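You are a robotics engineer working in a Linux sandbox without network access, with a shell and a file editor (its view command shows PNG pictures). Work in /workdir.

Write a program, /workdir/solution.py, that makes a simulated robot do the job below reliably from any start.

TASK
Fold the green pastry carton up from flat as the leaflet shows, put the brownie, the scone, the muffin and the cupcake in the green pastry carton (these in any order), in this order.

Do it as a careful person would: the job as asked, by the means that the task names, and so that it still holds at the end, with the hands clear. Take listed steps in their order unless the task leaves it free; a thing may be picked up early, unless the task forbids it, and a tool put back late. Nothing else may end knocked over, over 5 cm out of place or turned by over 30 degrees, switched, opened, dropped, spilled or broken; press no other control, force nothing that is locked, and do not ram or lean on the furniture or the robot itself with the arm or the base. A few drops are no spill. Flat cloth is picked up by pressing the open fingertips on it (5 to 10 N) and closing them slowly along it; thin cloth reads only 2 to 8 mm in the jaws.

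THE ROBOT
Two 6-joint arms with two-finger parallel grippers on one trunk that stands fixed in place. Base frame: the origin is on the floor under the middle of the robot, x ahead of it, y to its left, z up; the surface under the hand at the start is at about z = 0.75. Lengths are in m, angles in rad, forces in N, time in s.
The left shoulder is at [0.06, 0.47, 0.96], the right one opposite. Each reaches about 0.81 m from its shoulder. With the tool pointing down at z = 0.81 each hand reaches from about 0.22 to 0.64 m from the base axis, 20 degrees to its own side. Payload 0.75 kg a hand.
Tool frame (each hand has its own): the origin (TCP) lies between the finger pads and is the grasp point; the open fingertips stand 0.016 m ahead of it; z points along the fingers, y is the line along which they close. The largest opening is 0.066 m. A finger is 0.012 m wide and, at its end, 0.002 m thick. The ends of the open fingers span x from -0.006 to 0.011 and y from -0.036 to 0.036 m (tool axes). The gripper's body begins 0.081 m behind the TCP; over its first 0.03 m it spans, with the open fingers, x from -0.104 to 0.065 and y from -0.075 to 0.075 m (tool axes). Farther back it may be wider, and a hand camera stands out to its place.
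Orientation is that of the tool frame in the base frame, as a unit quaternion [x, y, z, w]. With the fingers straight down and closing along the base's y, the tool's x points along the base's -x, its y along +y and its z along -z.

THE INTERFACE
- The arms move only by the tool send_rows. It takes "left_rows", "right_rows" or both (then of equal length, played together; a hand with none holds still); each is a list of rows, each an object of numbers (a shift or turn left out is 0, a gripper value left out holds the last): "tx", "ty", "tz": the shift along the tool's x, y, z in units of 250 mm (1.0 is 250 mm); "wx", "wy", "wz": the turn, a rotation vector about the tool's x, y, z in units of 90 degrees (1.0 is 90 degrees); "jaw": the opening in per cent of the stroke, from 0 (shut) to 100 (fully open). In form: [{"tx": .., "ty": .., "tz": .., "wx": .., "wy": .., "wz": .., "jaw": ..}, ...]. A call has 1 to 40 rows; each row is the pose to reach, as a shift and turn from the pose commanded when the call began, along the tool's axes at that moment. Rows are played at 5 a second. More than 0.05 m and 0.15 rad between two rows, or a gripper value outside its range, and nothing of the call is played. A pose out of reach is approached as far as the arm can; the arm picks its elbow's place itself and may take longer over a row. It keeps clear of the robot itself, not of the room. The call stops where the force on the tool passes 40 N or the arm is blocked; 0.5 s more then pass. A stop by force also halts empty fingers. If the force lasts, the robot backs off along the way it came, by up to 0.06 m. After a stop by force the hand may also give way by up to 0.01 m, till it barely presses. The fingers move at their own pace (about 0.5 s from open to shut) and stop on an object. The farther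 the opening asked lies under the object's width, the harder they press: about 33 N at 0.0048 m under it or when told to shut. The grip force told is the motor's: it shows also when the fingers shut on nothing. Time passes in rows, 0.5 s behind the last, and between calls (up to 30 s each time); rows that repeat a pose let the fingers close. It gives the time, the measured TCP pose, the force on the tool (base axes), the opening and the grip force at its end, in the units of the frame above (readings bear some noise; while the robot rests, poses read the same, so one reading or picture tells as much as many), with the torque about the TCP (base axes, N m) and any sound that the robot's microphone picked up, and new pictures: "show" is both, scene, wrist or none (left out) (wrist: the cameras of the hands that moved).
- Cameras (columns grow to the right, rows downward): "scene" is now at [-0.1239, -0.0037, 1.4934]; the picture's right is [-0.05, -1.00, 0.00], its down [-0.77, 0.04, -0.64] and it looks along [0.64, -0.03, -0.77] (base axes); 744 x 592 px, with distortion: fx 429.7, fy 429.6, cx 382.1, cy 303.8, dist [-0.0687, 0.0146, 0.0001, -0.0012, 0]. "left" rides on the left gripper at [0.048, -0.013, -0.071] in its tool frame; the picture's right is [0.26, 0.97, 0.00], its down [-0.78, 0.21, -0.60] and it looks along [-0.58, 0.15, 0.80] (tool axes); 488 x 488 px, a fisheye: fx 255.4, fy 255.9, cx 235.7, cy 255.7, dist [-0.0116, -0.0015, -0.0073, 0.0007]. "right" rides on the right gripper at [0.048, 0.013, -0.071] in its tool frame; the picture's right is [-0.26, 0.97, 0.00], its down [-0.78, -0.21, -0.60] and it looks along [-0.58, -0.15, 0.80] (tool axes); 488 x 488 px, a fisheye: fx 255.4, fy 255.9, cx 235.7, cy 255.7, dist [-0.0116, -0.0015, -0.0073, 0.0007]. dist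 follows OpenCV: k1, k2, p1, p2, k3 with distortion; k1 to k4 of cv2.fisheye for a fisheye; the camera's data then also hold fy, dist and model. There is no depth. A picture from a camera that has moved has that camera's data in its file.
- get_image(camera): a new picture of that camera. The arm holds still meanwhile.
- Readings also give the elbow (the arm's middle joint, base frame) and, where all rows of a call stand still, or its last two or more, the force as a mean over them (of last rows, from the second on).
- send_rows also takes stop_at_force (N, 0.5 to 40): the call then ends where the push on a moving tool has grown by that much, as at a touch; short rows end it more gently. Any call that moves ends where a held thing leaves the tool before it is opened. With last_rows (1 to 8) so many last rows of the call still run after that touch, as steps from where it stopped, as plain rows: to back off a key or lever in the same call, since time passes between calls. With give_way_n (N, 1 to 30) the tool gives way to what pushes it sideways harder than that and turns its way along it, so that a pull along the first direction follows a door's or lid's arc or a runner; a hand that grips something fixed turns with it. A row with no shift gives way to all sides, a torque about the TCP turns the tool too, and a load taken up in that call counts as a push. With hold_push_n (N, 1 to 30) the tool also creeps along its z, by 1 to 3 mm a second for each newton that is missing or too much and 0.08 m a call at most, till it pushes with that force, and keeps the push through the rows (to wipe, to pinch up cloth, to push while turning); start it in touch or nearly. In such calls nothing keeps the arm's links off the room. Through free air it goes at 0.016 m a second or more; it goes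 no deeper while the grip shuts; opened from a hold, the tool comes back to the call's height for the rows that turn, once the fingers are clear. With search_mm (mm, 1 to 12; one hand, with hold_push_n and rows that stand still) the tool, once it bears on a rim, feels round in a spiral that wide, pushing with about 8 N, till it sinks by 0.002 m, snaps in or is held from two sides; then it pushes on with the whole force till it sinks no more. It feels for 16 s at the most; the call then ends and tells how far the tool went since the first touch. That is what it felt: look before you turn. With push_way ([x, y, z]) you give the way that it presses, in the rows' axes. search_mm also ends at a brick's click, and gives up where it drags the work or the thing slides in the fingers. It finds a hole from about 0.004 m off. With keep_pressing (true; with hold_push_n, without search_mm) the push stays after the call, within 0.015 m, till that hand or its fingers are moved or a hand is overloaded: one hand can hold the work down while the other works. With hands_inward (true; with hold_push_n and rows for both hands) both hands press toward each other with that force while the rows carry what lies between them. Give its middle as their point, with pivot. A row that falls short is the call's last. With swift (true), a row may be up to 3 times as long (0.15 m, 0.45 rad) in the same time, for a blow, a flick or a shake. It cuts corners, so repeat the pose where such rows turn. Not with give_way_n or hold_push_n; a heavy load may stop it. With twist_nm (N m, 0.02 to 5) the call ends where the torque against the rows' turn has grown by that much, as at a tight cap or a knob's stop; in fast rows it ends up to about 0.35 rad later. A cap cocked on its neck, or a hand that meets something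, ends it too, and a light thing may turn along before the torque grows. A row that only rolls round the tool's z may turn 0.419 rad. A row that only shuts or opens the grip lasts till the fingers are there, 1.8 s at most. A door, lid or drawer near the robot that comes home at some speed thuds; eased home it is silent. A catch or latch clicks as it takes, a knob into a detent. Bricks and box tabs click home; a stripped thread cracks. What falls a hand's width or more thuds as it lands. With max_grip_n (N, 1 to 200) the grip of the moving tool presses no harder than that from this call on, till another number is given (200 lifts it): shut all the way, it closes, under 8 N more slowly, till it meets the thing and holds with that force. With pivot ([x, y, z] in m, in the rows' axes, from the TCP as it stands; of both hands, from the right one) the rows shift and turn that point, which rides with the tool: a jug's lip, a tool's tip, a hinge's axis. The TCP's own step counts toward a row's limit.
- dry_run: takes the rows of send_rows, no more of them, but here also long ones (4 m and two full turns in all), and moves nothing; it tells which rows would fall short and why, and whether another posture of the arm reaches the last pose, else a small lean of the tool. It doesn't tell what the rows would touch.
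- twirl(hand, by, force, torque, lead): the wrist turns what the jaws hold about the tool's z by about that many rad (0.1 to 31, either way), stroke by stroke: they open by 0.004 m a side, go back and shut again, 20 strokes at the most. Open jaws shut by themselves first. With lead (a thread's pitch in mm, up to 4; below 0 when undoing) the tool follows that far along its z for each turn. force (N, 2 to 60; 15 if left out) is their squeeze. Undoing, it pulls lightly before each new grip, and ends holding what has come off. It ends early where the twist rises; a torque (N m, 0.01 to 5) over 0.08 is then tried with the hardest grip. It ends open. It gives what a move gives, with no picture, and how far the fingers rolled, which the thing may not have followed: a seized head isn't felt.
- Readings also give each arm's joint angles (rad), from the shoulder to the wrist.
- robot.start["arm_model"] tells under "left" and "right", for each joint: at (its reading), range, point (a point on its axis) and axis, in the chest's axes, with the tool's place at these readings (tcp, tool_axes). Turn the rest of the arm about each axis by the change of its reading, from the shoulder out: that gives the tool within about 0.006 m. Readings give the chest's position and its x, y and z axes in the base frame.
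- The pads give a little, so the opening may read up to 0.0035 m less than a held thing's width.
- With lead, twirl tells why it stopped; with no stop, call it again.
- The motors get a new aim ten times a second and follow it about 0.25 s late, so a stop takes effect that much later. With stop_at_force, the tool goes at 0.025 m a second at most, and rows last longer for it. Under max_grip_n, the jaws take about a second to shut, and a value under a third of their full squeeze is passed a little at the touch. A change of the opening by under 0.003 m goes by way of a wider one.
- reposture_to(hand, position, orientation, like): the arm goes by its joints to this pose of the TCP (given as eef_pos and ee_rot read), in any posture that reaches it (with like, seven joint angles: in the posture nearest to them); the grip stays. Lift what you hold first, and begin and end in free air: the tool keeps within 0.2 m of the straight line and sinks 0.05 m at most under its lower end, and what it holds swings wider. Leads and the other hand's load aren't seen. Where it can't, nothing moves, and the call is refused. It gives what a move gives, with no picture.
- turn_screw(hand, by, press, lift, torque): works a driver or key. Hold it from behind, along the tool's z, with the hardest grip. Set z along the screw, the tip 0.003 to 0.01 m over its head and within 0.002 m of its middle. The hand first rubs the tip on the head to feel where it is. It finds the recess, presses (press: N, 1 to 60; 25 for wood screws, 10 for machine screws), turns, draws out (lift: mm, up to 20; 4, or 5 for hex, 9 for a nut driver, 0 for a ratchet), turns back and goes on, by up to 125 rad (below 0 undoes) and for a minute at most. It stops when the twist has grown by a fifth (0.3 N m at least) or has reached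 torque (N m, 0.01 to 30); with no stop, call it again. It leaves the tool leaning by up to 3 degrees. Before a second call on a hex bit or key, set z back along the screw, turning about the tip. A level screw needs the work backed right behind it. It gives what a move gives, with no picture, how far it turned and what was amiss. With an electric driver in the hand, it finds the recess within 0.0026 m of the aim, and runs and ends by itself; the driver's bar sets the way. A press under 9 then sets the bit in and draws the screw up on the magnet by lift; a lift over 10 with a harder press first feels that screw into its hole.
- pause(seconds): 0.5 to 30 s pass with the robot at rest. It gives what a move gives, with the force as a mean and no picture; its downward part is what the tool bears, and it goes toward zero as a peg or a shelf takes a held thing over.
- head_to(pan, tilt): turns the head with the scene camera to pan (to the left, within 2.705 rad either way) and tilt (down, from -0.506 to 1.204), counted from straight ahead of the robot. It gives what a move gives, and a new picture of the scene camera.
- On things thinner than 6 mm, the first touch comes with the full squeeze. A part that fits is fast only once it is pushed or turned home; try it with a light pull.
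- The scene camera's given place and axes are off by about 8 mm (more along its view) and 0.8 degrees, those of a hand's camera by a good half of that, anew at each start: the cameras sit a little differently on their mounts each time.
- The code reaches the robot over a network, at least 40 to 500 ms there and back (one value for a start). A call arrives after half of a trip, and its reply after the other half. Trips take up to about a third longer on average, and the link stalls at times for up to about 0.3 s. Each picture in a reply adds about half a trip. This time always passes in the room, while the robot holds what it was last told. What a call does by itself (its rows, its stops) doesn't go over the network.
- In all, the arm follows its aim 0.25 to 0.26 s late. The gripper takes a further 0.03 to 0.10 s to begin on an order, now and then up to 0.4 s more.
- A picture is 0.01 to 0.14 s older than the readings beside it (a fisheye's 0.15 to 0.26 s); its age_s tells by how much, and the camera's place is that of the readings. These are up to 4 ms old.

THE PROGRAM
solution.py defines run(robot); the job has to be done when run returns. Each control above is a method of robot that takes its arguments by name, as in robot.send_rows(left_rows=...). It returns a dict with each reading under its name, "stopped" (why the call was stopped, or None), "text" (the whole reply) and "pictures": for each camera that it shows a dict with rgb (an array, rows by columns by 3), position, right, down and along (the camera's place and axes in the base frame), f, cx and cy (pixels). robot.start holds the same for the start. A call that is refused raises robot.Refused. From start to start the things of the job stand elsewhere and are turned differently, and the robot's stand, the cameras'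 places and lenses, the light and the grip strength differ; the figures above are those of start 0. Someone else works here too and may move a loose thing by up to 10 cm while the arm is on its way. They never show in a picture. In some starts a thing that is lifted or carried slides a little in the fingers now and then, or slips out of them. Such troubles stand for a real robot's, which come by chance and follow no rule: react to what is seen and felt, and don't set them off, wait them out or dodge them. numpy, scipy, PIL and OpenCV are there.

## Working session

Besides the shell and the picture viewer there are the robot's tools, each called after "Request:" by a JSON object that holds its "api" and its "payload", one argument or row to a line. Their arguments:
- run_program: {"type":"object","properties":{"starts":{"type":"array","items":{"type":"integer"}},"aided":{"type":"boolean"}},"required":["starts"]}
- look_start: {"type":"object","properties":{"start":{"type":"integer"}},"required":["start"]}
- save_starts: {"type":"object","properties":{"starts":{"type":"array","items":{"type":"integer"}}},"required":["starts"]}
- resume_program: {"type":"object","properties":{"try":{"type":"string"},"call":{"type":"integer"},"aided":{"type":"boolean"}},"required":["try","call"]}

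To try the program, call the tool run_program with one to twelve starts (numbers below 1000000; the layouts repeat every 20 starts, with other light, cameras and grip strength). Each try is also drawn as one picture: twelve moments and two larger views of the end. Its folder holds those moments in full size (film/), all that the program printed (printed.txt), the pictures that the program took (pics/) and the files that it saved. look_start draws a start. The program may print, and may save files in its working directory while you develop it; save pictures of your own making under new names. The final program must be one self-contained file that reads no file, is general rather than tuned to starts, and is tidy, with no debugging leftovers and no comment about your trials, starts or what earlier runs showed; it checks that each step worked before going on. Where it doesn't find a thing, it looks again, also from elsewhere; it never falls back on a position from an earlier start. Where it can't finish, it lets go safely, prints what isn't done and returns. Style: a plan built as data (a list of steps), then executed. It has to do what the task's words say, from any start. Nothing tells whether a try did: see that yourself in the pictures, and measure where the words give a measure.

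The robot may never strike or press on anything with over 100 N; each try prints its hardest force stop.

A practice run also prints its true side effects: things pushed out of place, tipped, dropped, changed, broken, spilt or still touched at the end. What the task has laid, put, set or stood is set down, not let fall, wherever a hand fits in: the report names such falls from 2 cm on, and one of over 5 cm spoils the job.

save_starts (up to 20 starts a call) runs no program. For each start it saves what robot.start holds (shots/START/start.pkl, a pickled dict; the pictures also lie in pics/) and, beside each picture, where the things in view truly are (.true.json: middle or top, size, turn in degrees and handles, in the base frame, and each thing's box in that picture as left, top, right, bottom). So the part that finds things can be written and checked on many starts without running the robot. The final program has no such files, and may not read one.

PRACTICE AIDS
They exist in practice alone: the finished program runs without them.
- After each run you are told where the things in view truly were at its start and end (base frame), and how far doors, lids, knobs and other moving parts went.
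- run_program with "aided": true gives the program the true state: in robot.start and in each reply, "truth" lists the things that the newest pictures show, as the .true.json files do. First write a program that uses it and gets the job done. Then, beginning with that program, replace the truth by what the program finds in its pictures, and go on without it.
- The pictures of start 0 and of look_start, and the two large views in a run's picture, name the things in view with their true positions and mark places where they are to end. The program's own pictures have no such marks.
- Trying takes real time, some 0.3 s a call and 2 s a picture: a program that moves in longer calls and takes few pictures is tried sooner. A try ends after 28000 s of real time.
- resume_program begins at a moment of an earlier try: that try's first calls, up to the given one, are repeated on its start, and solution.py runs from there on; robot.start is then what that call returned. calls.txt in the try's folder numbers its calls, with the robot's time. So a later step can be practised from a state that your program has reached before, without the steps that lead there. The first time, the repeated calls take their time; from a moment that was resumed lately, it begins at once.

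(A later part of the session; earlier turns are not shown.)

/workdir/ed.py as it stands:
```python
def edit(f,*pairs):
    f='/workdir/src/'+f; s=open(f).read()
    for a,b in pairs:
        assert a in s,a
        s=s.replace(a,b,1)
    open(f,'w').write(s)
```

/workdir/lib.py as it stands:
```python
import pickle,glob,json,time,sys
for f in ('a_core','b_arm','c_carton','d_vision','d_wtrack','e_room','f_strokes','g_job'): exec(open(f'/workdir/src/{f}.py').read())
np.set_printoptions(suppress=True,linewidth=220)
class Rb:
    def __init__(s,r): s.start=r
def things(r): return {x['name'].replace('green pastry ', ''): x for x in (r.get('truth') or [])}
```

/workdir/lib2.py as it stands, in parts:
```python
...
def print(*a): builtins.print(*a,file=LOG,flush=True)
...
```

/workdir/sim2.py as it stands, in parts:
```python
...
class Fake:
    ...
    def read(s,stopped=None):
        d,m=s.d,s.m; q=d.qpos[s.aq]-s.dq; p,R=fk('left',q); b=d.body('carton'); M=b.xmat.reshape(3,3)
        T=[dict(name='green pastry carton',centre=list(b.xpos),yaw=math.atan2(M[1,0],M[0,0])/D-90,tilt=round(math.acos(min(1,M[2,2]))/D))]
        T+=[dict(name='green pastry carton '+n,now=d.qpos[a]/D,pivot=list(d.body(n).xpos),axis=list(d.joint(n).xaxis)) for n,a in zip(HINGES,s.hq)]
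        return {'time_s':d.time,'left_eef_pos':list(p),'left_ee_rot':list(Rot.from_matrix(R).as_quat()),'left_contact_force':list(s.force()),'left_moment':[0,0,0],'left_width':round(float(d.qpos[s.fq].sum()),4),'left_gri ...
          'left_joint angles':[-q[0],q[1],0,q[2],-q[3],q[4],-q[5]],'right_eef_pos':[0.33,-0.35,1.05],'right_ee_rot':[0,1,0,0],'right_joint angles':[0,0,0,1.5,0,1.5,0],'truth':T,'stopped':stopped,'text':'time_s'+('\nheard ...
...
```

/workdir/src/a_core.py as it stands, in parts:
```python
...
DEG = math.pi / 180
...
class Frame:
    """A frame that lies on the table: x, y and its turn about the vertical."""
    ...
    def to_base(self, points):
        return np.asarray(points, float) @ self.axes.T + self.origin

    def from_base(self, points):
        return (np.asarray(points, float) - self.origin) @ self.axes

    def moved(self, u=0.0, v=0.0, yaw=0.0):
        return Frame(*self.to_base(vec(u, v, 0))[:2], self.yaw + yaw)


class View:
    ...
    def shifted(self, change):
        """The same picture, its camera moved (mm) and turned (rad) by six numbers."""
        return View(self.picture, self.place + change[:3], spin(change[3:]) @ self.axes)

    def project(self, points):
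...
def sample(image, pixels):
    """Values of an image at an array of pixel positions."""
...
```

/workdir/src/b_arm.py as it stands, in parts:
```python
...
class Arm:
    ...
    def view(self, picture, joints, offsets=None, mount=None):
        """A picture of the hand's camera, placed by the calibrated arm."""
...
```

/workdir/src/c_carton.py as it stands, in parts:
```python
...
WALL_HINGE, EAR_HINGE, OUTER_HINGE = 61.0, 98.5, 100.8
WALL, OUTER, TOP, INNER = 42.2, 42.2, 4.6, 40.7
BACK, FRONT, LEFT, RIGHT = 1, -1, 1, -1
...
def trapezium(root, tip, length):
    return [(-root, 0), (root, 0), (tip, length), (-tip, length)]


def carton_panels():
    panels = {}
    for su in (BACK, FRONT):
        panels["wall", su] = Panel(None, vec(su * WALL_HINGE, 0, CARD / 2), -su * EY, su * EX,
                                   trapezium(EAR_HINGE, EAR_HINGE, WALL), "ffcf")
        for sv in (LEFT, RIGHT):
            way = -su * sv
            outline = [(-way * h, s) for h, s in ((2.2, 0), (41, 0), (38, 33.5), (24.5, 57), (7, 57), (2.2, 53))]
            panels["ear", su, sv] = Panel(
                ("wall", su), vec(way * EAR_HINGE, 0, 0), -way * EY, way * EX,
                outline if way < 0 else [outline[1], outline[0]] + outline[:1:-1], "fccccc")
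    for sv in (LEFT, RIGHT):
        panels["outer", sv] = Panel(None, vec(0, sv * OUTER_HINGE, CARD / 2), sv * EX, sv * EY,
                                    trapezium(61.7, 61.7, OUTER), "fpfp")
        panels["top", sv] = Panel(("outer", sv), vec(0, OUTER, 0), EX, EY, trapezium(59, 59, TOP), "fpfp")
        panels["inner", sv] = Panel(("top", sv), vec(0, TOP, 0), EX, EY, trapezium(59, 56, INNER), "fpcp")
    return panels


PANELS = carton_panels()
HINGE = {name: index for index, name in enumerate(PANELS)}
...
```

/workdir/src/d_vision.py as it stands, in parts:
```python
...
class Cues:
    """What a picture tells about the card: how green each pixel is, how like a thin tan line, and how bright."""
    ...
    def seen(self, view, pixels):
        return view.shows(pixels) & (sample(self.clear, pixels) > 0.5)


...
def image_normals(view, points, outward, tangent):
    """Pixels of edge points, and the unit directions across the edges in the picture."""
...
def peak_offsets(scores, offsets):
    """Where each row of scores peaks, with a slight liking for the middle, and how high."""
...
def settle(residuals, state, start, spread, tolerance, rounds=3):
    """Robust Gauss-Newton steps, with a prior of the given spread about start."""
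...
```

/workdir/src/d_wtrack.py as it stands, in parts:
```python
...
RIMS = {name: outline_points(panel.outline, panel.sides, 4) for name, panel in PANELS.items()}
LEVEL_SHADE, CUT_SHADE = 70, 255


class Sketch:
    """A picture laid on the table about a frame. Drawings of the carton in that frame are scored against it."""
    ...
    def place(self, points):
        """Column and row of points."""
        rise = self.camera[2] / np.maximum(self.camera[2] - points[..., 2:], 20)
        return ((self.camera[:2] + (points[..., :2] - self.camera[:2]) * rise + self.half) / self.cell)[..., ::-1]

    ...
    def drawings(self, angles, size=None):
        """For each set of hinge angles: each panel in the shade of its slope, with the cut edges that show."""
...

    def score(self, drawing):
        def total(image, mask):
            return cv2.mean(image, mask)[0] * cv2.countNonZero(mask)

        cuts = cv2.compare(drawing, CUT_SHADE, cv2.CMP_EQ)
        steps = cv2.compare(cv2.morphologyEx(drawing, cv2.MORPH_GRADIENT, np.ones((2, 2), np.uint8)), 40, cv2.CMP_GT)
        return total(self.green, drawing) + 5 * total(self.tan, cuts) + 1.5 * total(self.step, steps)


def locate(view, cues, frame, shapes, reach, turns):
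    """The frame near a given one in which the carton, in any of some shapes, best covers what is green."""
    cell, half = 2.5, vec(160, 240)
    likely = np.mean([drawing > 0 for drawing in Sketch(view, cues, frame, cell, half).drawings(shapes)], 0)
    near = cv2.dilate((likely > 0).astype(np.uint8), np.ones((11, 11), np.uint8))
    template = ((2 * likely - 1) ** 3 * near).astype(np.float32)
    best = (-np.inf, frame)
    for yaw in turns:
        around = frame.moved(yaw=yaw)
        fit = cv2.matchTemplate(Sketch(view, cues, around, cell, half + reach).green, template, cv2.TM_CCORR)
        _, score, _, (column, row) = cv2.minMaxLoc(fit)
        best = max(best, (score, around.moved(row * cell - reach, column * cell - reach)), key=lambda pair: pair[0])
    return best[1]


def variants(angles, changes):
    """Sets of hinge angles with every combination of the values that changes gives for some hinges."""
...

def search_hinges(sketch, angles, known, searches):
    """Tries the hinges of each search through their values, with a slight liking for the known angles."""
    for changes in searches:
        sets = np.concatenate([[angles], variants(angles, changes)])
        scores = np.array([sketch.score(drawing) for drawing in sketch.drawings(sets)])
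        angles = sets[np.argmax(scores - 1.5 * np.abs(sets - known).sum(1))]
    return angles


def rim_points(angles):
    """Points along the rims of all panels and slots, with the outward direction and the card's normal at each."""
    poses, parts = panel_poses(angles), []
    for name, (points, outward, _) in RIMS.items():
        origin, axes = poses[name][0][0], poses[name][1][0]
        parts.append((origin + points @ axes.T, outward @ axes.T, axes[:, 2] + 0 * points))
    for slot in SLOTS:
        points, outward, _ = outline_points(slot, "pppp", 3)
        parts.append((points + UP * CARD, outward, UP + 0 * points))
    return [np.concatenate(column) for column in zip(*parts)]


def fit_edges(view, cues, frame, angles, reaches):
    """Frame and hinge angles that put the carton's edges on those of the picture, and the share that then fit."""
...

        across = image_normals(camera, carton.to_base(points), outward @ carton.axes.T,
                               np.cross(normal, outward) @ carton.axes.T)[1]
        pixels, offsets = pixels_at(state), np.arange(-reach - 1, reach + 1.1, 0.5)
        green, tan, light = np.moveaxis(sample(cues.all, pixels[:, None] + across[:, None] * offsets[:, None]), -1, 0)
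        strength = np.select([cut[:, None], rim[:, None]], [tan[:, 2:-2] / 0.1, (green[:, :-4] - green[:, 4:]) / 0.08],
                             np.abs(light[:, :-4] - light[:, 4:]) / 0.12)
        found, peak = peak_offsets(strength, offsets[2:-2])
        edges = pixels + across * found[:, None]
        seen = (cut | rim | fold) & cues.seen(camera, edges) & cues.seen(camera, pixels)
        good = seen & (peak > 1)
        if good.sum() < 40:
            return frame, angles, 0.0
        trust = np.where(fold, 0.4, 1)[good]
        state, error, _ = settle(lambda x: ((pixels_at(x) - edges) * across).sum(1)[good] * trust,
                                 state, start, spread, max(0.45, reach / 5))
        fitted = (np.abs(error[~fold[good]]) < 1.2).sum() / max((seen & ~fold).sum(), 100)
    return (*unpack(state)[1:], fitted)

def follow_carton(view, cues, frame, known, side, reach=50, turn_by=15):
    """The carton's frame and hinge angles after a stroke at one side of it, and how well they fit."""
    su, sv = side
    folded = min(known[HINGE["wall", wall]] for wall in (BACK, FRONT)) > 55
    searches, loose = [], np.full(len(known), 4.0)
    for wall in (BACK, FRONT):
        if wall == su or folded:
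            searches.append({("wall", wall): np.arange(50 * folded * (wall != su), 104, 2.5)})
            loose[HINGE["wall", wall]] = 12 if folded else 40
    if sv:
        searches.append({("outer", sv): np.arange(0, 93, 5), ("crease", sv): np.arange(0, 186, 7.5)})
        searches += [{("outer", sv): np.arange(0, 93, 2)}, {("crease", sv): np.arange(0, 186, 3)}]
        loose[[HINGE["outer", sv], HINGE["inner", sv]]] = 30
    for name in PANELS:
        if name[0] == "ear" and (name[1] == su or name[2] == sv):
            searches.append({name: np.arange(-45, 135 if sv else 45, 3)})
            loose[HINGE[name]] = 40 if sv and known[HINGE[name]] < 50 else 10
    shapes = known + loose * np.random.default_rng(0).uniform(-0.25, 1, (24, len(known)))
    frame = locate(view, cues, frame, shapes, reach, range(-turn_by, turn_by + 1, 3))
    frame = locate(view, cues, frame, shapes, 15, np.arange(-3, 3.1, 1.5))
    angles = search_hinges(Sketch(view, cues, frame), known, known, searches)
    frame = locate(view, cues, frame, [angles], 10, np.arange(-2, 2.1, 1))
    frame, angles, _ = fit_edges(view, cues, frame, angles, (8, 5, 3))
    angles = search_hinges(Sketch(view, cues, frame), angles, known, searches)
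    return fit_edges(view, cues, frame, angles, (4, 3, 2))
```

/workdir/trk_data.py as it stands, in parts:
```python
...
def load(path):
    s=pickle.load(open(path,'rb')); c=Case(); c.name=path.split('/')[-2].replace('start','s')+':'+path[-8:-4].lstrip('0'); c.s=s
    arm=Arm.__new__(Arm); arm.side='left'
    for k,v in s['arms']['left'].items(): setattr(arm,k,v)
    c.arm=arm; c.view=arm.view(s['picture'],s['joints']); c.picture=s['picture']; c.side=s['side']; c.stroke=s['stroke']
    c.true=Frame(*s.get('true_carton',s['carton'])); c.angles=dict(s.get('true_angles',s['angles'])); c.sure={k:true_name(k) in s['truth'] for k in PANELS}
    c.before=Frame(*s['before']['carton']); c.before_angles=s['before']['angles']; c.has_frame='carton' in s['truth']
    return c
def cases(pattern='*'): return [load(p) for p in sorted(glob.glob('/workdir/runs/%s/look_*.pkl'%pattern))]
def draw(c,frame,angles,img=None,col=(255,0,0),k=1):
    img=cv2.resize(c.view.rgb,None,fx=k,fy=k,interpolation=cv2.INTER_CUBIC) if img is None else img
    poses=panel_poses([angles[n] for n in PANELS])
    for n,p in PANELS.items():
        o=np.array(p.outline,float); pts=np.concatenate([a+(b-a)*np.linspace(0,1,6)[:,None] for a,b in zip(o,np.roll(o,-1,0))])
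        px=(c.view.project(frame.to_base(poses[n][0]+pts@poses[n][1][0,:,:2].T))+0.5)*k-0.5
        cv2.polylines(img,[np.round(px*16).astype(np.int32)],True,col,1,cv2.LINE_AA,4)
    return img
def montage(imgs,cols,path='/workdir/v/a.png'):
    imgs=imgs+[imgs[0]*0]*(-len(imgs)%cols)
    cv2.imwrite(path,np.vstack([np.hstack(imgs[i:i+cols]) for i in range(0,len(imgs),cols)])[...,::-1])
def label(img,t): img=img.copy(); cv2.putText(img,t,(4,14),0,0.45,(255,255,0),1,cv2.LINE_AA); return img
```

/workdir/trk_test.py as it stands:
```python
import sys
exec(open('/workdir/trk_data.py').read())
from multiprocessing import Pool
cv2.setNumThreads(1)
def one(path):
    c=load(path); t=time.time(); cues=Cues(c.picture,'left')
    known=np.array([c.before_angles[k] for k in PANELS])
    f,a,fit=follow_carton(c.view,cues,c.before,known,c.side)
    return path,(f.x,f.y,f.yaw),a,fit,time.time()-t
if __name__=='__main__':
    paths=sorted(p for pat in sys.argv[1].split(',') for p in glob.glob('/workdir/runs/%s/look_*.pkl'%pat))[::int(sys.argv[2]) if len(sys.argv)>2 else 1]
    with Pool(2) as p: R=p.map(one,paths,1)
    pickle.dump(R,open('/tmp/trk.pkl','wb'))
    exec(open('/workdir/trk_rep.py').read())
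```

```bash
cd /workdir; cat > trk_show.py <<'P'
import sys
exec(open('/workdir/trk_data.py').read())
R={r[0]:r for r in pickle.load(open('/tmp/trk.pkl','rb'))}
def path_of(n):
    a,b=n.split(':'); return '/workdir/runs/%s/look_%04d.pkl'%(a.replace('_s','_start'),int(b))
out=[]
for n in sys.argv[1:]:
    p=path_of(n); c=load(p); _,f,a,fit,_=R[p]; f=Frame(*f); a=dict(zip(PANELS,a))
    img=draw(c,f,a,col=(255,0,0))
    out.append(label(img,n)[:400])
    g=lambda A:' '.join('%.0f'%A[k] for k in PANELS)
    print(n,'\n  was ',g(c.before_angles),c.true.from_base(c.before.origin).round(0)[:2],round(c.before.yaw-c.true.yaw),'\n  true',g(c.angles),'\n  got ',g(a),c.true.from_base(f.origin).round(1)[:2],'cam',c.true.from_base(c.view.place).round())
montage(out,3)
P
python3 trk_show.py 047_s2:61 047_s8:331 059_s0:411 056_s0:82 047_s10:21 053_s0:325; python3 -c "
exec(open('/workdir/lib.py').read()); print(list(PANELS))"
```

```text
047_s2:61 
  was  26 -0 29 0 0 1 2 1 0 0 0 -0 [33. -4.] 8 
  true 30 -0 28 0 0 0 2 1 0 0 0 -0 
  got  56 7 30 2 0 1 2 1 0 1 1 1 [13.8 -0.6] cam [111.   3. 191.]
047_s8:331 
  was  73 77 76 72 72 75 0 0 1 52 3 63 [-3.  2.] 1 
  true 73 77 76 84 72 82 0 0 1 47 3 63 
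  got  77 80 90 82 64 90 2 3 4 69 -1 43 [  2.5 -13.3] cam [  -3. -129.  202.]
059_s0:411 
  was  69 82 86 68 82 88 63 45 31 64 41 32 [-3.  2.] 0 
  true 69 82 86 86 86 88 62 45 31 64 41 32 
  got  69 84 93 87 87 79 90 -0 37 67 44 35 [-0.1 14. ] cam [ -2. 128. 201.]
056_s0:82 
  was  48 16 -0 1 0 0 0 1 0 0 -0 -0 [3. 1.] 0 
  true 74 -1 -0 1 0 1 0 -0 0 0 0 -0 
  got  84 -1 0 15 0 3 1 1 0 0 0 0 [6.9 0.1] cam [ 83.   2. 203.]
047_s10:21 
  was  0 0 0 0 0 0 0 0 0 0 0 0 [-1. -2.] 1 
  true 0 -0 7 -0 0 -0 0 0 0 0 -0 -0 
  got  14 1 5 2 3 1 4 -2 -3 1 1 0 [-0.9  0.2] cam [ 85.   0. 195.]
053_s0:325 
  was  79 74 75 84 76 80 0 -0 1 26 53 38 [ -4. -14.] 6 
  true 78 74 76 79 76 80 0 -0 1 46 43 36 
  got  78 73 90 79 73 90 3 -1 -1 48 42 36 [-0.3 -2.9] cam [   7. -139.  200.]
[('wall', 1), ('ear', 1, 1), ('ear', 1, -1), ('wall', -1), ('ear', -1, 1), ('ear', -1, -1), ('outer', 1), ('top', 1), ('inner', 1), ('outer', -1), ('top', -1), ('inner', -1)]
```

View /workdir/v/a.png

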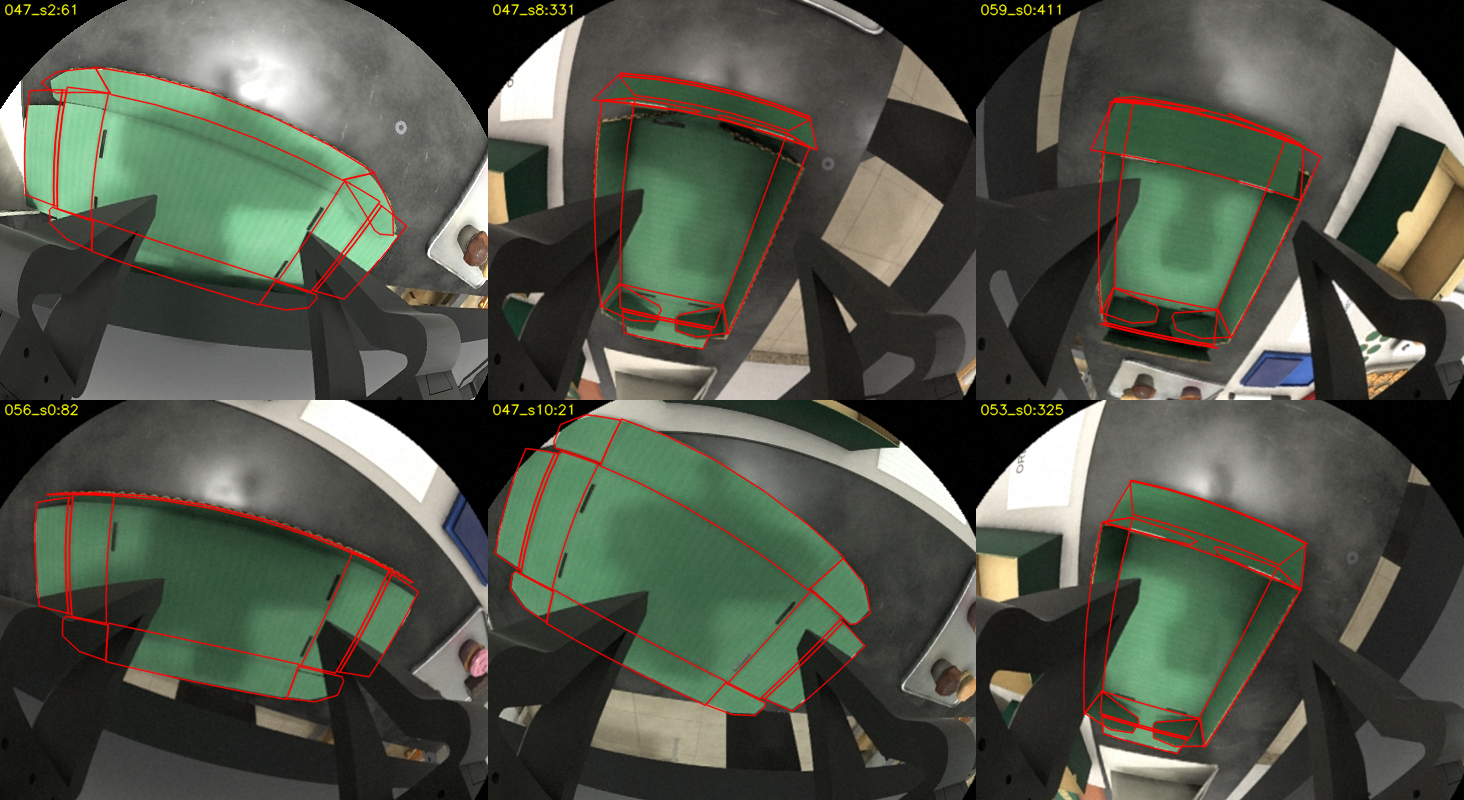

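```bash
cd /workdir; cat > /tmp/r1.py <<'P'
exec(open('/workdir/trk_data.py').read())
acc={}; img=[]
for c in cases('04[67]*')[::2]:
    if not c.has_frame or c.side[0]==0: continue
    su=c.side[0]; T=c.angles
    if T['wall',su]>3 or not c.sure['wall',su]: continue
    cues=Cues(c.picture,'left'); a=np.array([T[k] for k in PANELS])
    pts,out,nor=rim_points(a); tags=[]
    for n,p in PANELS.items():
        o=np.array(p.outline,float)
        for i,(x,y,k) in enumerate(zip(o,np.roll(o,-1,0),p.sides)):
            L=np.linalg.norm(y-x); cnt=int(L/4+0.5) if L>3.9 else 0
            m=(x+y)/2; tags+=[(n[0]+('' if n[0] not in('wall','ear') or n[1]==su else 'far'),k,abs(round(m[0])),round(m[1]))]*cnt
    tags+=[('slot','p',0,0)]*(len(pts)-len(tags))
    top=pts+nor*0.75*np.array([t[0]!='slot' for t in tags])[:,None]
    P=c.true.to_base(top); O=out@c.true.axes.T; sh=np.zeros(6)
    for reach in (4,3,2):
        v=c.view.shifted(sh); px,ac,sc=image_normals(v,P,O,np.cross(nor,out)@c.true.axes.T)
        off=np.arange(-reach-1,reach+1.1,.5); g=sample(cues.green,px[:,None]+ac[:,None]*off[:,None])
        f,pk=peak_offsets(g[:,:-4]-g[:,4:],off[2:-2]); e=px+ac*f[:,None]; good=(pk>0.12)&cues.seen(v,e)&np.array([t[1]!='f' for t in tags])
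        sh,err,_=settle(lambda x:((c.view.shifted(x).project(P[good])-e[good])*ac[good]).sum(1),sh,np.zeros(6),[20,20,.8,.0035,.0035,.1],.45)
    for t,r,s in zip([t for t,g in zip(tags,good) if g],err,sc[good]): acc.setdefault(t,{}).setdefault(c.name.split(':')[0][4:],[]).append(-r)
    print(c.name,'cam shift',sh[:3].round(1),(sh[3:]/DEG).round(2))
for t,d in acc.items(): print(t,' '.join('%s %.2f(%d)'%(k,np.median(v),len(v)) for k,v in d.items()))
P
python3 /tmp/r1.py
```

```text
046_s0:14 cam shift [-0.1  0.2 -0.2] [-0.   -0.07 -0.19]
046_s0:101 cam shift [-0.2 -0.3  1.1] [ 0.04 -0.25 -0.08]
046_s0:116 cam shift [-0.6 -0.7  0.5] [ 0.12 -0.25 -0.07]
046_s0:132 cam shift [-0.4 -0.5  0.4] [ 0.1  -0.25 -0.15]
046_s0:148 cam shift [-0.2 -0.1  0.6] [ 0.08 -0.23 -0.31]
046_s0:164 cam shift [-0.5  0.1  0.7] [ 0.06 -0.27 -0.22]
046_s0:180 cam shift [-0.2  0.4  0.3] [-0.   -0.18 -0.1 ]
046_s0:196 cam shift [-0.3  0.6  0.5] [ 0.04 -0.25 -0.35]
046_s0:214 cam shift [-0.2 -0.4  0.5] [ 0.1  -0.26  0.04]
046_s10:14 cam shift [ 0.4 -0.2 -0.4] [-0.13  0.04 -0.14]
046_s10:30 cam shift [ 0.8 -0.7 -0.1] [-0.13  0.07 -0.24]
046_s2:20 cam shift [ 0.3  0.1 -0.3] [ 0.08  0.06 -0.06]
046_s8:14 cam shift [ 1.   1.2 -0.3] [0.   0.17 0.11]
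046_s8:26 cam shift [ 1.3  0.6 -0.5] [ 0.06  0.16 -0.02]
047_s0:14 cam shift [-0.3 -0.1 -0.2] [ 0.02 -0.1  -0.2 ]
047_s0:123 cam shift [-0.2 -0.4  0.5] [ 0.1  -0.24 -0.01]
047_s10:21 cam shift [ 0.8 -0.7 -0.3] [-0.12  0.09 -0.28]
047_s10:35 cam shift [ 0.4 -1.1 -0.3] [-0.13  0.12 -0.33]
047_s10:48 cam shift [ 0.6 -0.6 -0.2] [-0.16  0.13 -0.07]
047_s10:61 cam shift [ 0.6 -0.8 -0.3] [-0.22  0.09 -0.13]
047_s10:73 cam shift [ 0.6 -0.5 -0.1] [-0.18  0.11 -0.3 ]
047_s10:85 cam shift [ 0.8 -0.6 -0. ] [-0.21  0.13 -0.31]
047_s10:97 cam shift [ 0.6 -0.4 -0.2] [-0.16  0.09 -0.19]
047_s2:14 cam shift [ 0.3  0.6 -0.1] [ 0.02  0.07 -0.12]
047_s2:29 cam shift [ 0.1  0.5 -0.6] [-0.05 -0.04 -0.23]
047_s8:18 cam shift [ 0.7  0.  -0.5] [ 0.06  0.19 -0.12]
047_s8:29 cam shift [ 0.9 -0.4 -0.5] [ 0.01  0.19 -0.33]
047_s8:120 cam shift [-0.6 -0.9  1.8] [ 0.24 -0.2  -0.27]
047_s8:132 cam shift [0.3 0.2 0.2] [ 0.08 -0.03 -0.22]
('wall', 'c', 0, 42) s0 -0.49(489) s10 -0.13(441) s2 -0.29(147) s8 -0.21(294)
('ear', 'c', 40, 17) s0 0.42(160) s10 0.16(127) s2 0.32(48) s8 0.05(96)
('ear', 'c', 31, 45) s0 0.41(149) s10 0.35(64) s2 0.35(42) s8 0.03(84)
('ear', 'c', 16, 57) s0 0.56(88) s10 0.86(37) s2 0.47(24) s8 0.43(48)
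('ear', 'c', 5, 55) s0 1.08(44) s10 1.00(28) s2 0.56(12) s8 0.48(24)
('ear', 'c', 2, 26) s0 1.03(34) s10 -1.46(40) s2 0.86(10) s8 0.33(15)
('wallfar', 'c', 0, 42) s0 -1.00(392) s10 -0.02(216) s2 -0.11(114) s8 -0.42(217)
('earfar', 'c', 40, 17) s0 -0.29(39) s10 -0.91(73) s2 0.06(24) s8 0.47(32)
('top', 'p', 59, 2) s0 0.28(9) s10 0.09(17) s2 0.49(5) s8 0.08(7)
('inner', 'p', 58, 20) s0 0.31(216) s10 0.14(244) s2 0.50(66) s8 0.51(110)
('inner', 'c', 0, 41) s0 0.27(428) s10 0.36(167) s2 -0.07(114) s8 0.29(238)
('slot', 'p', 0, 0) s0 0.13(100) s10 0.23(360) s2 0.53(102) s8 0.19(62)
('earfar', 'c', 5, 55) s10 0.13(36)
('earfar', 'c', 16, 57) s10 0.43(72)
('earfar', 'c', 31, 45) s10 0.48(105) s2 -0.20(7) s8 0.30(3)
('earfar', 'c', 2, 26) s10 0.50(13)
('outer', 'p', 62, 21) s10 0.33(12)
```

```bash
cd /workdir; python3 - <<'P'
from ed import edit
s=open('src/d_wtrack.py').read()
a=s.index('    def score(self, drawing):'); b=s.index('def locate(')
s=s[:a]+'''    def scores(self, sets, shifts):
        """How well each set of hinge angles fits, with the carton moved by each of the shifts (in cells)."""
        evidence = np.stack([self.green, 5 * self.tan, 1.5 * self.step]).astype(np.float32)
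        evidence = np.stack([np.roll(evidence, -np.asarray(shift), (1, 2)).ravel() for shift in shifts], 1)
        scores = []
        for part in np.array_split(sets, len(sets) // 24 + 1):
            masks = [(drawing > 0, drawing == CUT_SHADE,
                      cv2.morphologyEx(drawing, cv2.MORPH_GRADIENT, np.ones((2, 2), np.uint8)) > 40)
                     for drawing in self.drawings(part)]
            scores.append(np.array(masks).reshape(len(part), -1).astype(np.float32) @ evidence)
        return np.concatenate(scores)


'''+s[b:]
a=s.index('def search_hinges('); b=s.index('def rim_points(')
s=s[:a]+'''def search_hinges(view, cues, frame, angles, known, searches, shifts=((0, 0),)):
    """Tries the hinges of each search through their values, with a slight liking for the known angles."""
    sketch = Sketch(view, cues, frame, 1.6)
    for changes in searches:
        sets = np.concatenate([[angles], variants(angles, changes)])
        scores = sketch.scores(sets, shifts) - np.abs(sets - known).sum(1, keepdims=True)
        best, shift = np.unravel_index(np.argmax(scores), scores.shape)
        angles = sets[best]
    return frame.moved(*np.multiply(shifts[shift], sketch.cell)), angles


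'''+s[b:]
a=s.index('    searches, loose = [], np.full')
s=s[:a]+'''    loose = np.full(len(known), 4.0)
    if sv:
        main = {("outer", sv): np.arange(0, 93, 5), ("crease", sv): np.arange(0, 186, 7.5)}
        loose[[HINGE["outer", sv], HINGE["inner", sv]]] = 30
        others = [{("wall", wall): np.arange(40, 104, 2.5)} for wall in (BACK, FRONT)]
        others += [{("outer", sv): np.arange(0, 93, 2)}, {("crease", sv): np.arange(0, 186, 3)}]
    else:
        main = {("wall", su): np.arange(0, 104, 2)}
        loose[HINGE["wall", su]] = 40
        others = [main]
    others += [{name: np.arange(-45, 135 if sv else 45, 3)} for name in PANELS
               if name[0] == "ear" and (name[1] == su or name[2] == sv)]
    shapes = known + loose * np.random.default_rng(0).uniform(-0.25, 1, (24, len(known)))
    frame = locate(view, cues, frame, shapes, reach, range(-turn_by, turn_by + 1, 3))
    frame = locate(view, cues, frame, shapes, 15, np.arange(-3, 3.1, 1.5))
    angles = search_hinges(view, cues, frame, known, known, others[:2 * abs(sv)])[1]
    shifts = [(k * su + j * sv, k * sv + j * su) for k in range(-12, 13) for j in (-2, 0, 2)]
    frame, angles = search_hinges(view, cues, frame, angles, known, [main], shifts)
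    angles = search_hinges(view, cues, frame, angles, known, others)[1]
    frame, angles, _ = fit_edges(view, cues, frame, angles, (6, 4, 3))
    angles = search_hinges(view, cues, frame, angles, known, others)[1]
    return fit_edges(view, cues, frame, angles, (4, 3, 2))
'''
s=s.replace("    folded = min(known[HINGE[\"wall\", wall]] for wall in (BACK, FRONT)) > 55\n","")
s=s.replace("edges = pixels + across * found[:, None]\n        seen = (cut","edges = pixels + across * (found - GLOW * rim)[:, None]\n        seen = (cut")
s=s.replace("LEVEL_SHADE, CUT_SHADE = 70, 255\n","LEVEL_SHADE, CUT_SHADE = 70, 255\nGLOW = 0.35  # pixels by which blur spreads the green beyond the card\n")
open('src/d_wtrack.py','w').write(s)
edit('c_carton.py',("trapezium(EAR_HINGE, EAR_HINGE, WALL), \"ffcf\")","trapezium(EAR_HINGE, EAR_HINGE, WALL - 0.5), \"ffcf\")"),
("(24.5, 57), (7, 57), (2.2, 53))","(24.5, 57.2), (6.8, 57.2), (1.8, 53))"))
P
timeout 560 python3 trk_test.py '047*,05*' 2
```

```text
multiprocessing.pool.RemoteTraceback: 
"""
Traceback (most recent call last):
  File "/workdir/trk_test.py", line 8, in one
    f,a,fit=follow_carton(c.view,cues,c.before,known,c.side)
            ~~~~~~~~~~~~~^^^^^^^^^^^^^^^^^^^^^^^^^^^^^^^^^^^
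  File "<string>", line 206, in follow_carton
  File "<string>", line 117, in search_hinges
UnboundLocalError: cannot access local variable 'shift' where it is not associated with a value
"""

The above exception was the direct cause of the following exception:

Traceback (most recent call last):
  File "/workdir/trk_test.py", line 12, in <module>
    with Pool(2) as p: R=p.map(one,paths,1)
                         ~~~~~^^^^^^^^^^^^^
UnboundLocalError: cannot access local variable 'shift' where it is not associated with a value
```

```bash
cd /workdir; python3 - <<'P'
from ed import edit
edit('d_wtrack.py',("    sketch = Sketch(view, cues, frame, 1.6)\n","    sketch, shift = Sketch(view, cues, frame, 1.6), 0\n"))
P
export OMP_NUM_THREADS=1 OPENBLAS_NUM_THREADS=1; timeout 560 python3 trk_test.py '047*,05*' 2
```

```text
047_s0:73 (1, 0) fit 0.58 {} Lever(61,0 az0 gap25 a29 r
047_s0:309 (0, -1) fit 0.72 {'outer': -4.8} Lever(0,-148 az-90 gap29 a
047_s2:61 (1, 0) fit 0.23 {'u': 22.7, 'wall+1': 39.7, 'ear+1+1': 13.0} Lever(61,0 az0 gap24 a26 r
047_s8:120 (-1, 0) fit 0.87 {'wall-1': -5.3} Lever(61,0 az0 gap45 a83 r
047_s8:360 (0, -1) fit 0.75 {'ear+1-1e': 13.1, 'ear-1-1e': 13.6} RollOver
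053_s0:325 (0, -1) fit 0.77 {'v': -2.8, 'ear+1-1e': 13.9, 'ear-1-1e': 10.3} Lever(0,-101 az-90 gap20 a
053_s0:337 (0, -1) fit 0.75 {'ear+1-1e': 7.1, 'ear-1-1e': 10.5} Carry(327,222,0 1)
054_s0:368 (0, -1) fit 0.71 {'crease': -8.8} RollOver
059_s0:340 (0, -1) fit 0.67 {'ear-1-1e': -7.3} Lever(0,-101 az-90 gap32 a
059_s0:398 (0, 1) fit 0.51 {} Lever(0,101 az90 gap20 a24
059_s0:438 (0, 1) fit 0.79 {'crease': -9.1} RollOver
91 cases 11 flagged; time 1.3 fit [0.23 0.63 0.75]
u -0.2~0.5 | v -0.3~0.9 | yaw 0.1~0.1 | wall 0.2~0.6 | ear 0.7~0.9 | walle -0.3~0.4 | eare 0.3~0.7 | outer 0.2~2.3 | crease -0.7~3.0
```

```bash
cd /workdir; python3 - <<'P'
from ed import edit
edit('d_wtrack.py',
("def follow_carton(view, cues, frame, known, side, reach=50, turn_by=15):","def follow_carton(view, cues, frame, known, side, far=False):"),
("""    frame = locate(view, cues, frame, shapes, reach, range(-turn_by, turn_by + 1, 3))
""","""    reach, turn_by, slide = (140, 45, 28) if far else (50, 15, 12)
    frame = locate(view, cues, frame, shapes, reach, range(-turn_by, turn_by + 1, 3))
"""),
("for k in range(-12, 13) for j","for k in range(-slide, slide + 1) for j"))
s=open('trk_test.py').read()
s=s.replace("    return path,","    if fit<0.5: f,a,fit=max((f,a,fit),follow_carton(c.view,cues,c.before,known,c.side,True),key=lambda r:r[2])\n    return path,")
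s=s.replace("[::int","[int(sys.argv[3]) if len(sys.argv)>3 else 0::int")
open('trk_test.py','w').write(s)
P
export OMP_NUM_THREADS=1 OPENBLAS_NUM_THREADS=1; timeout 560 python3 trk_test.py '047*,05*' 2 1;  timeout 300 python3 trk_test.py '046*,047_start2' 1
```

```text
047_s0:21 (1, 0) fit 0.87 {'wall+1': 13.2} Lever(77,98 az90 gap5 a0 r
047_s0:378 (0, -1) fit 0.79 {'outer': -4.9} RollOver
047_s8:70 (1, 0) fit 0.59 {} Lever(61,0 az0 gap24 a26 r
047_s8:171 (-1, 0) fit 0.73 {'ear-1-1': 12.4} Lever(-61,0 az180 gap43 a6
047_s8:326 (0, -1) fit 0.67 {'v': -3.8, 'ear+1-1e': 13.8, 'ear-1-1e': 14.8, 'outer': 5.7} Lever(0,-101 az-90 gap21 a
047_s8:368 (0, -1) fit 0.74 {'ear+1-1e': 9.4, 'ear-1-1e': 10.0} RollOver
053_s0:332 (0, -1) fit 0.72 {'ear+1-1e': 14.3, 'ear-1-1e': 12.4} Lever(0,-101 az-90 gap30 a
055_s0:373 (0, -1) fit 0.71 {'crease': -8.9} Press
059_s0:341 (0, 1) fit 0.77 {'v': -2.8} Lever(0,-101 az-90 gap32 a
059_s0:406 (0, 1) fit 0.68 {'v': -2.7, 'crease': 9.7} Lever(0,101 az90 gap32 a54
059_s0:418 (0, 1) fit 0.51 {'u': -7.7, 'wall+1e': -10.4, 'wall-1e': 10.4} Lever(61,0 az0 gap22 a69 r
059_s0:461 (0, -1) fit 0.99 {'crease': -9.2} RollOver
91 cases 12 flagged; time 1.3 fit [0.51 0.66 0.75]
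u -0.2~0.6 | v -0.5~0.8 | yaw 0.1~0.1 | wall 0.3~1.1 | ear 0.6~1.0 | walle -0.3~0.4 | eare 0.3~0.6 | outer 0.7~1.6 | crease -1.4~2.3
046_s0:59 (1, 0) fit 0.50 {'u': 13.7, 'wall+1': 20.2} Lever(61,0 az0 gap42 a62 r
046_s0:66 (1, 0) fit 0.46 {'u': 13.9, 'wall+1': 19.7} Drag(293,115,12 )
046_s0:101 (-1, 0) fit 0.56 {'wall-1': 33.5} Lever(61,0 az0 gap45 a82 r
046_s2:70 (1, 0) fit 0.50 {'u': 9.2, 'wall+1': 13.9} Lever(61,0 az0 gap24 a26 r
046_s2:78 (1, 0) fit 0.57 {'u': 13.1, 'wall+1': 19.5} Drag(285,160,-2 )
046_s2:86 (1, 0) fit 0.56 {'u': 15.2, 'wall+1': 22.8} Drag(286,160,-2 )
046_s2:94 (1, 0) fit 0.55 {'u': 14.1, 'wall+1': 21.1} Drag(286,160,-2 )
046_s2:102 (1, 0) fit 0.56 {'u': 15.7, 'wall+1': 22.3} Drag(286,160,-2 )
046_s2:110 (1, 0) fit 0.53 {'u': 15.5, 'wall+1': 22.1} Drag(285,160,-2 )
046_s8:109 (-1, 0) fit 0.00 {'u': 107.1, 'v': -195.1, 'yaw': -1.5} Lever(-77,-98 az-90 gap5 a
046_s8:114 (-1, 0) fit 0.10 {'u': 242.9, 'v': -251.4, 'yaw': -68.3} Carry(376,207,0 1)
046_s8:119 (-1, 0) fit 0.12 {'u': 247.8, 'v': -252.6, 'yaw': -66.7} Carry(376,207,0 1)
046_s8:124 (-1, 0) fit 0.09 {'u': 234.5, 'v': -251.8, 'yaw': -69.4} Carry(376,207,0 1)
046_s8:129 (-1, 0) fit 0.08 {'u': 239.8, 'v': -254.3, 'yaw': -68.6} Carry(376,207,0 1)
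046_s8:134 (-1, 0) fit 0.11 {'u': 247.5, 'v': -246.4, 'yaw': -70.7} Carry(376,207,0 1)
047_s2:61 (1, 0) fit 0.23 {'u': 22.7, 'wall+1': 39.7, 'ear+1+1': 13.0} Lever(61,0 az0 gap24 a26 r
95 cases 16 flagged; time 1.0 fit [0.   0.11 0.78]
u -0.2~0.6 | v -0.4~0.5 | yaw 0.1~0.1 | wall 0.2~1.4 | ear 1.0~1.1
```

```bash
cd /workdir; python3 trk_show.py 046_s0:59 046_s0:101 046_s2:70 046_s2:86 046_s8:109 047_s2:61
```

```text
046_s0:59 
  was  62 8 -0 0 0 1 1 -1 0 0 0 -0 [24. -1.] -1 
  true 62 9 -0 0 0 1 1 -0 0 0 0 -0 
  got  83 10 2 -5 0 1 1 -1 -0 0 0 -0 [13.7 -0.7] cam [ 91.  -4. 191.]
046_s0:101 
  was  86 -15 -16 1 0 0 1 -0 0 1 0 -0 [0. 0.] 0 
  true 86 -15 -16 1 0 0 1 -0 0 1 0 -0 
  got  85 -14 -16 34 -4 -4 2 -1 -1 2 -1 -1 [ 0.4 -0.1] cam [-83.  -1. 202.]
046_s2:70 
  was  26 -0 24 0 0 1 0 0 0 0 1 -0 [33. -3.] 5 
  true 62 -1 20 0 0 0 0 1 0 0 0 1 
  got  75 0 24 -8 0 5 1 0 0 1 1 0 [ 9.2 -0.7] cam [112.   4. 186.]
046_s2:86 
  was  62 -1 20 0 0 0 0 1 0 0 0 1 [0. 0.] 0 
  true 62 -1 20 0 0 0 0 1 0 0 0 1 
  got  84 1 25 -6 0 5 0 1 0 1 0 1 [15.2 -0.9] cam [ 87.  -2. 206.]
046_s8:109 
  was  85 -12 -13 0 0 0 1 -0 0 0 0 -0 [  58. -126.] -17 
  true 85 -12 -13 0 0 0 1 -0 0 0 0 -0 
  got  85 -12 -13 72 3 3 1 -0 0 0 0 -0 [ 107.1 -195.1] cam [-23. -97. 200.]
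047_s2:61 
  was  26 -0 29 0 0 1 2 1 0 0 0 -0 [33. -4.] 8 
  true 30 -0 28 0 0 0 2 1 0 0 0 -0 
  got  69 13 35 0 0 1 2 1 0 1 1 0 [22.7 -0.3] cam [111.   3. 191.]
```

View /workdir/v/a.png

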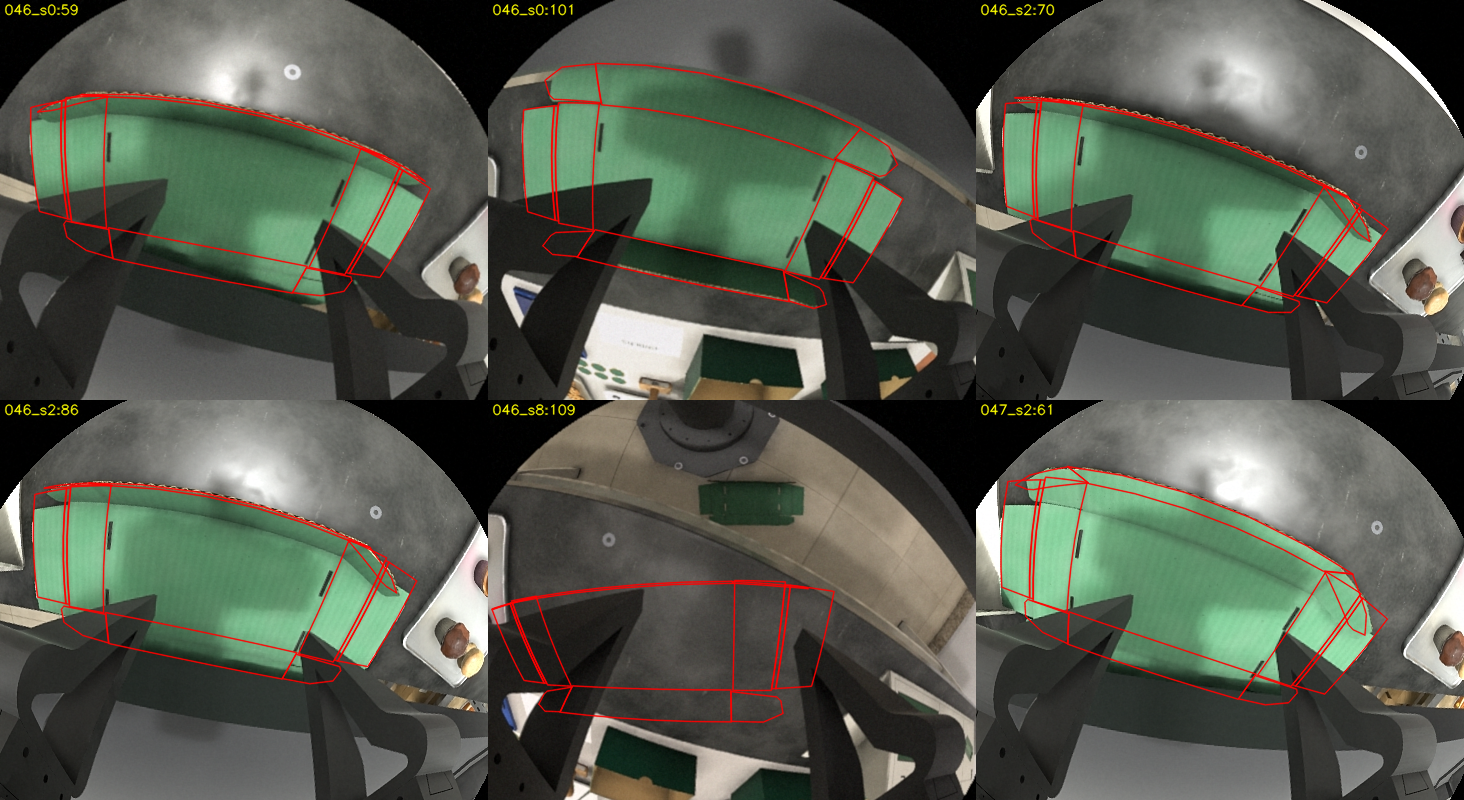

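```bash
cd /workdir; cat > /tmp/r2.py <<'P'
exec(open('/workdir/trk_data.py').read())
out=[]
for n in ('046_start0/look_0059','046_start0/look_0101','046_start2/look_0086','047_start8/look_0137','047_start8/look_0103','047_start0/look_0213'):
    c=load('/workdir/runs/%s.pkl'%n); img=np.clip((c.view.rgb/255.)**0.6*255,0,255).astype(np.uint8).copy(); near=c.s['room'][3]
    print(n,c.view.place.round(),'near',round(near))
    for (x,z),col in (((140,835),(255,0,0)),((170,835),(255,255,0)),((170,750),(0,255,255))):
        p=c.view.project(np.array([(x+near,y,z) for y in range(-200,600,20)],float))
        for q in p: cv2.circle(img,(int(round(q[0])),int(round(q[1]))),1,col,-1)
    out.append(img[:430])
montage(out,3)
P
python3 /tmp/r2.py
```

```text
Traceback (most recent call last):
  File "/tmp/r2.py", line 4, in <module>
    c=load('/workdir/runs/%s.pkl'%n); img=np.clip((c.view.rgb/255.)**0.6*255,0,255).astype(np.uint8).copy(); near=c.s['room'][3]
                                                                                                                  ~~~~~~~~~~~^^^
IndexError: tuple index out of range
```

View /workdir/v/a.png

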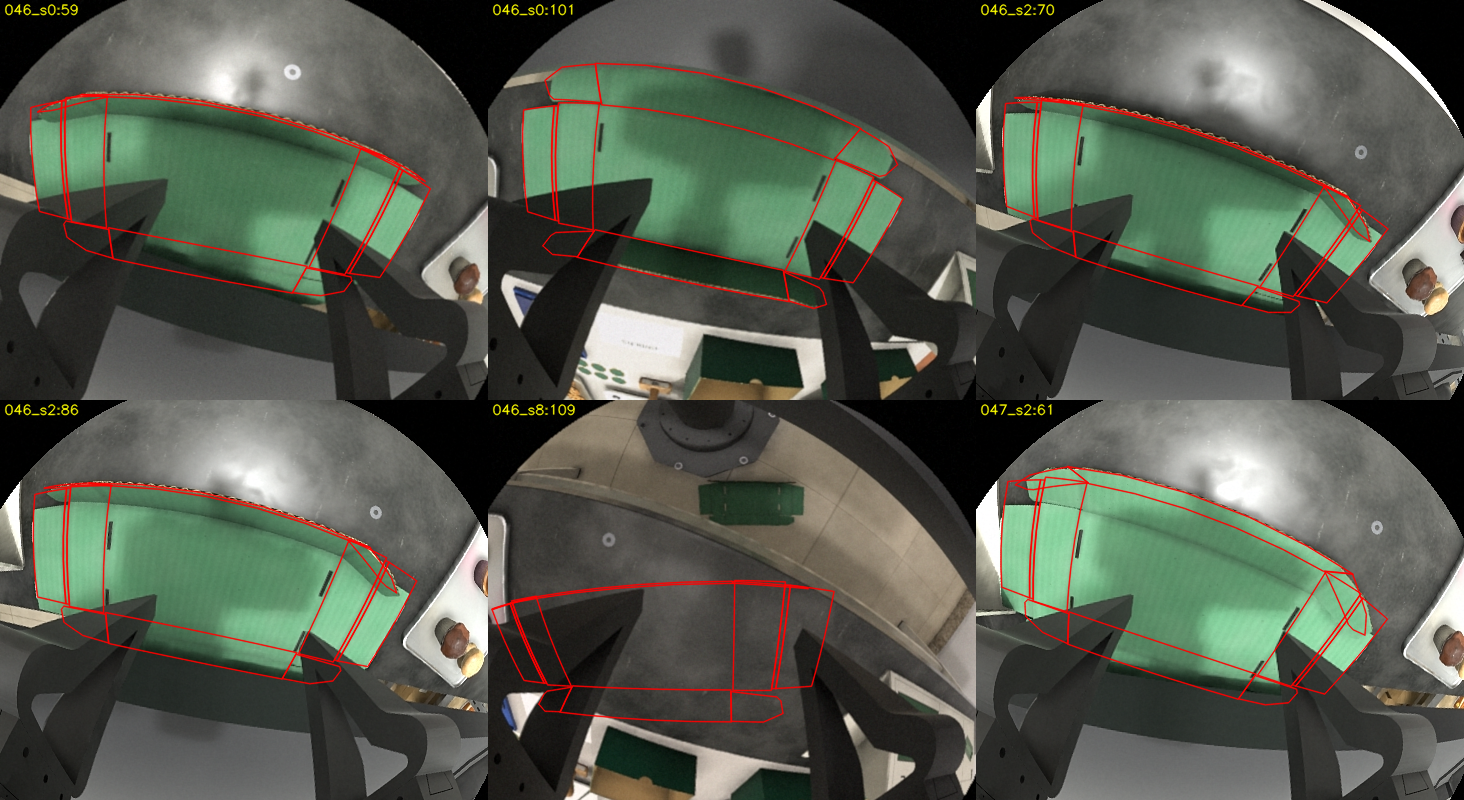

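```bash
cd /workdir; sed -i "s/near=c.s\['room'\]\[3\]/near={'0':9,'2':-12,'8':-6}[n[9]]/" /tmp/r2.py; python3 /tmp/r2.py && python3 -c "
import cv2; a=cv2.imread('/workdir/v/a.png'); cv2.imwrite('/workdir/v/b.png',a)"
```

```text
046_start0/look_0059 [338. 130. 941.] near 9
046_start0/look_0101 [199. 108. 952.] near 9
046_start2/look_0086 [321. 159. 956.] near -12
047_start8/look_0137 [313. 186. 951.] near -6
047_start8/look_0103 [448. 194. 952.] near -6
047_start0/look_0213 [320. 222. 952.] near 9
```

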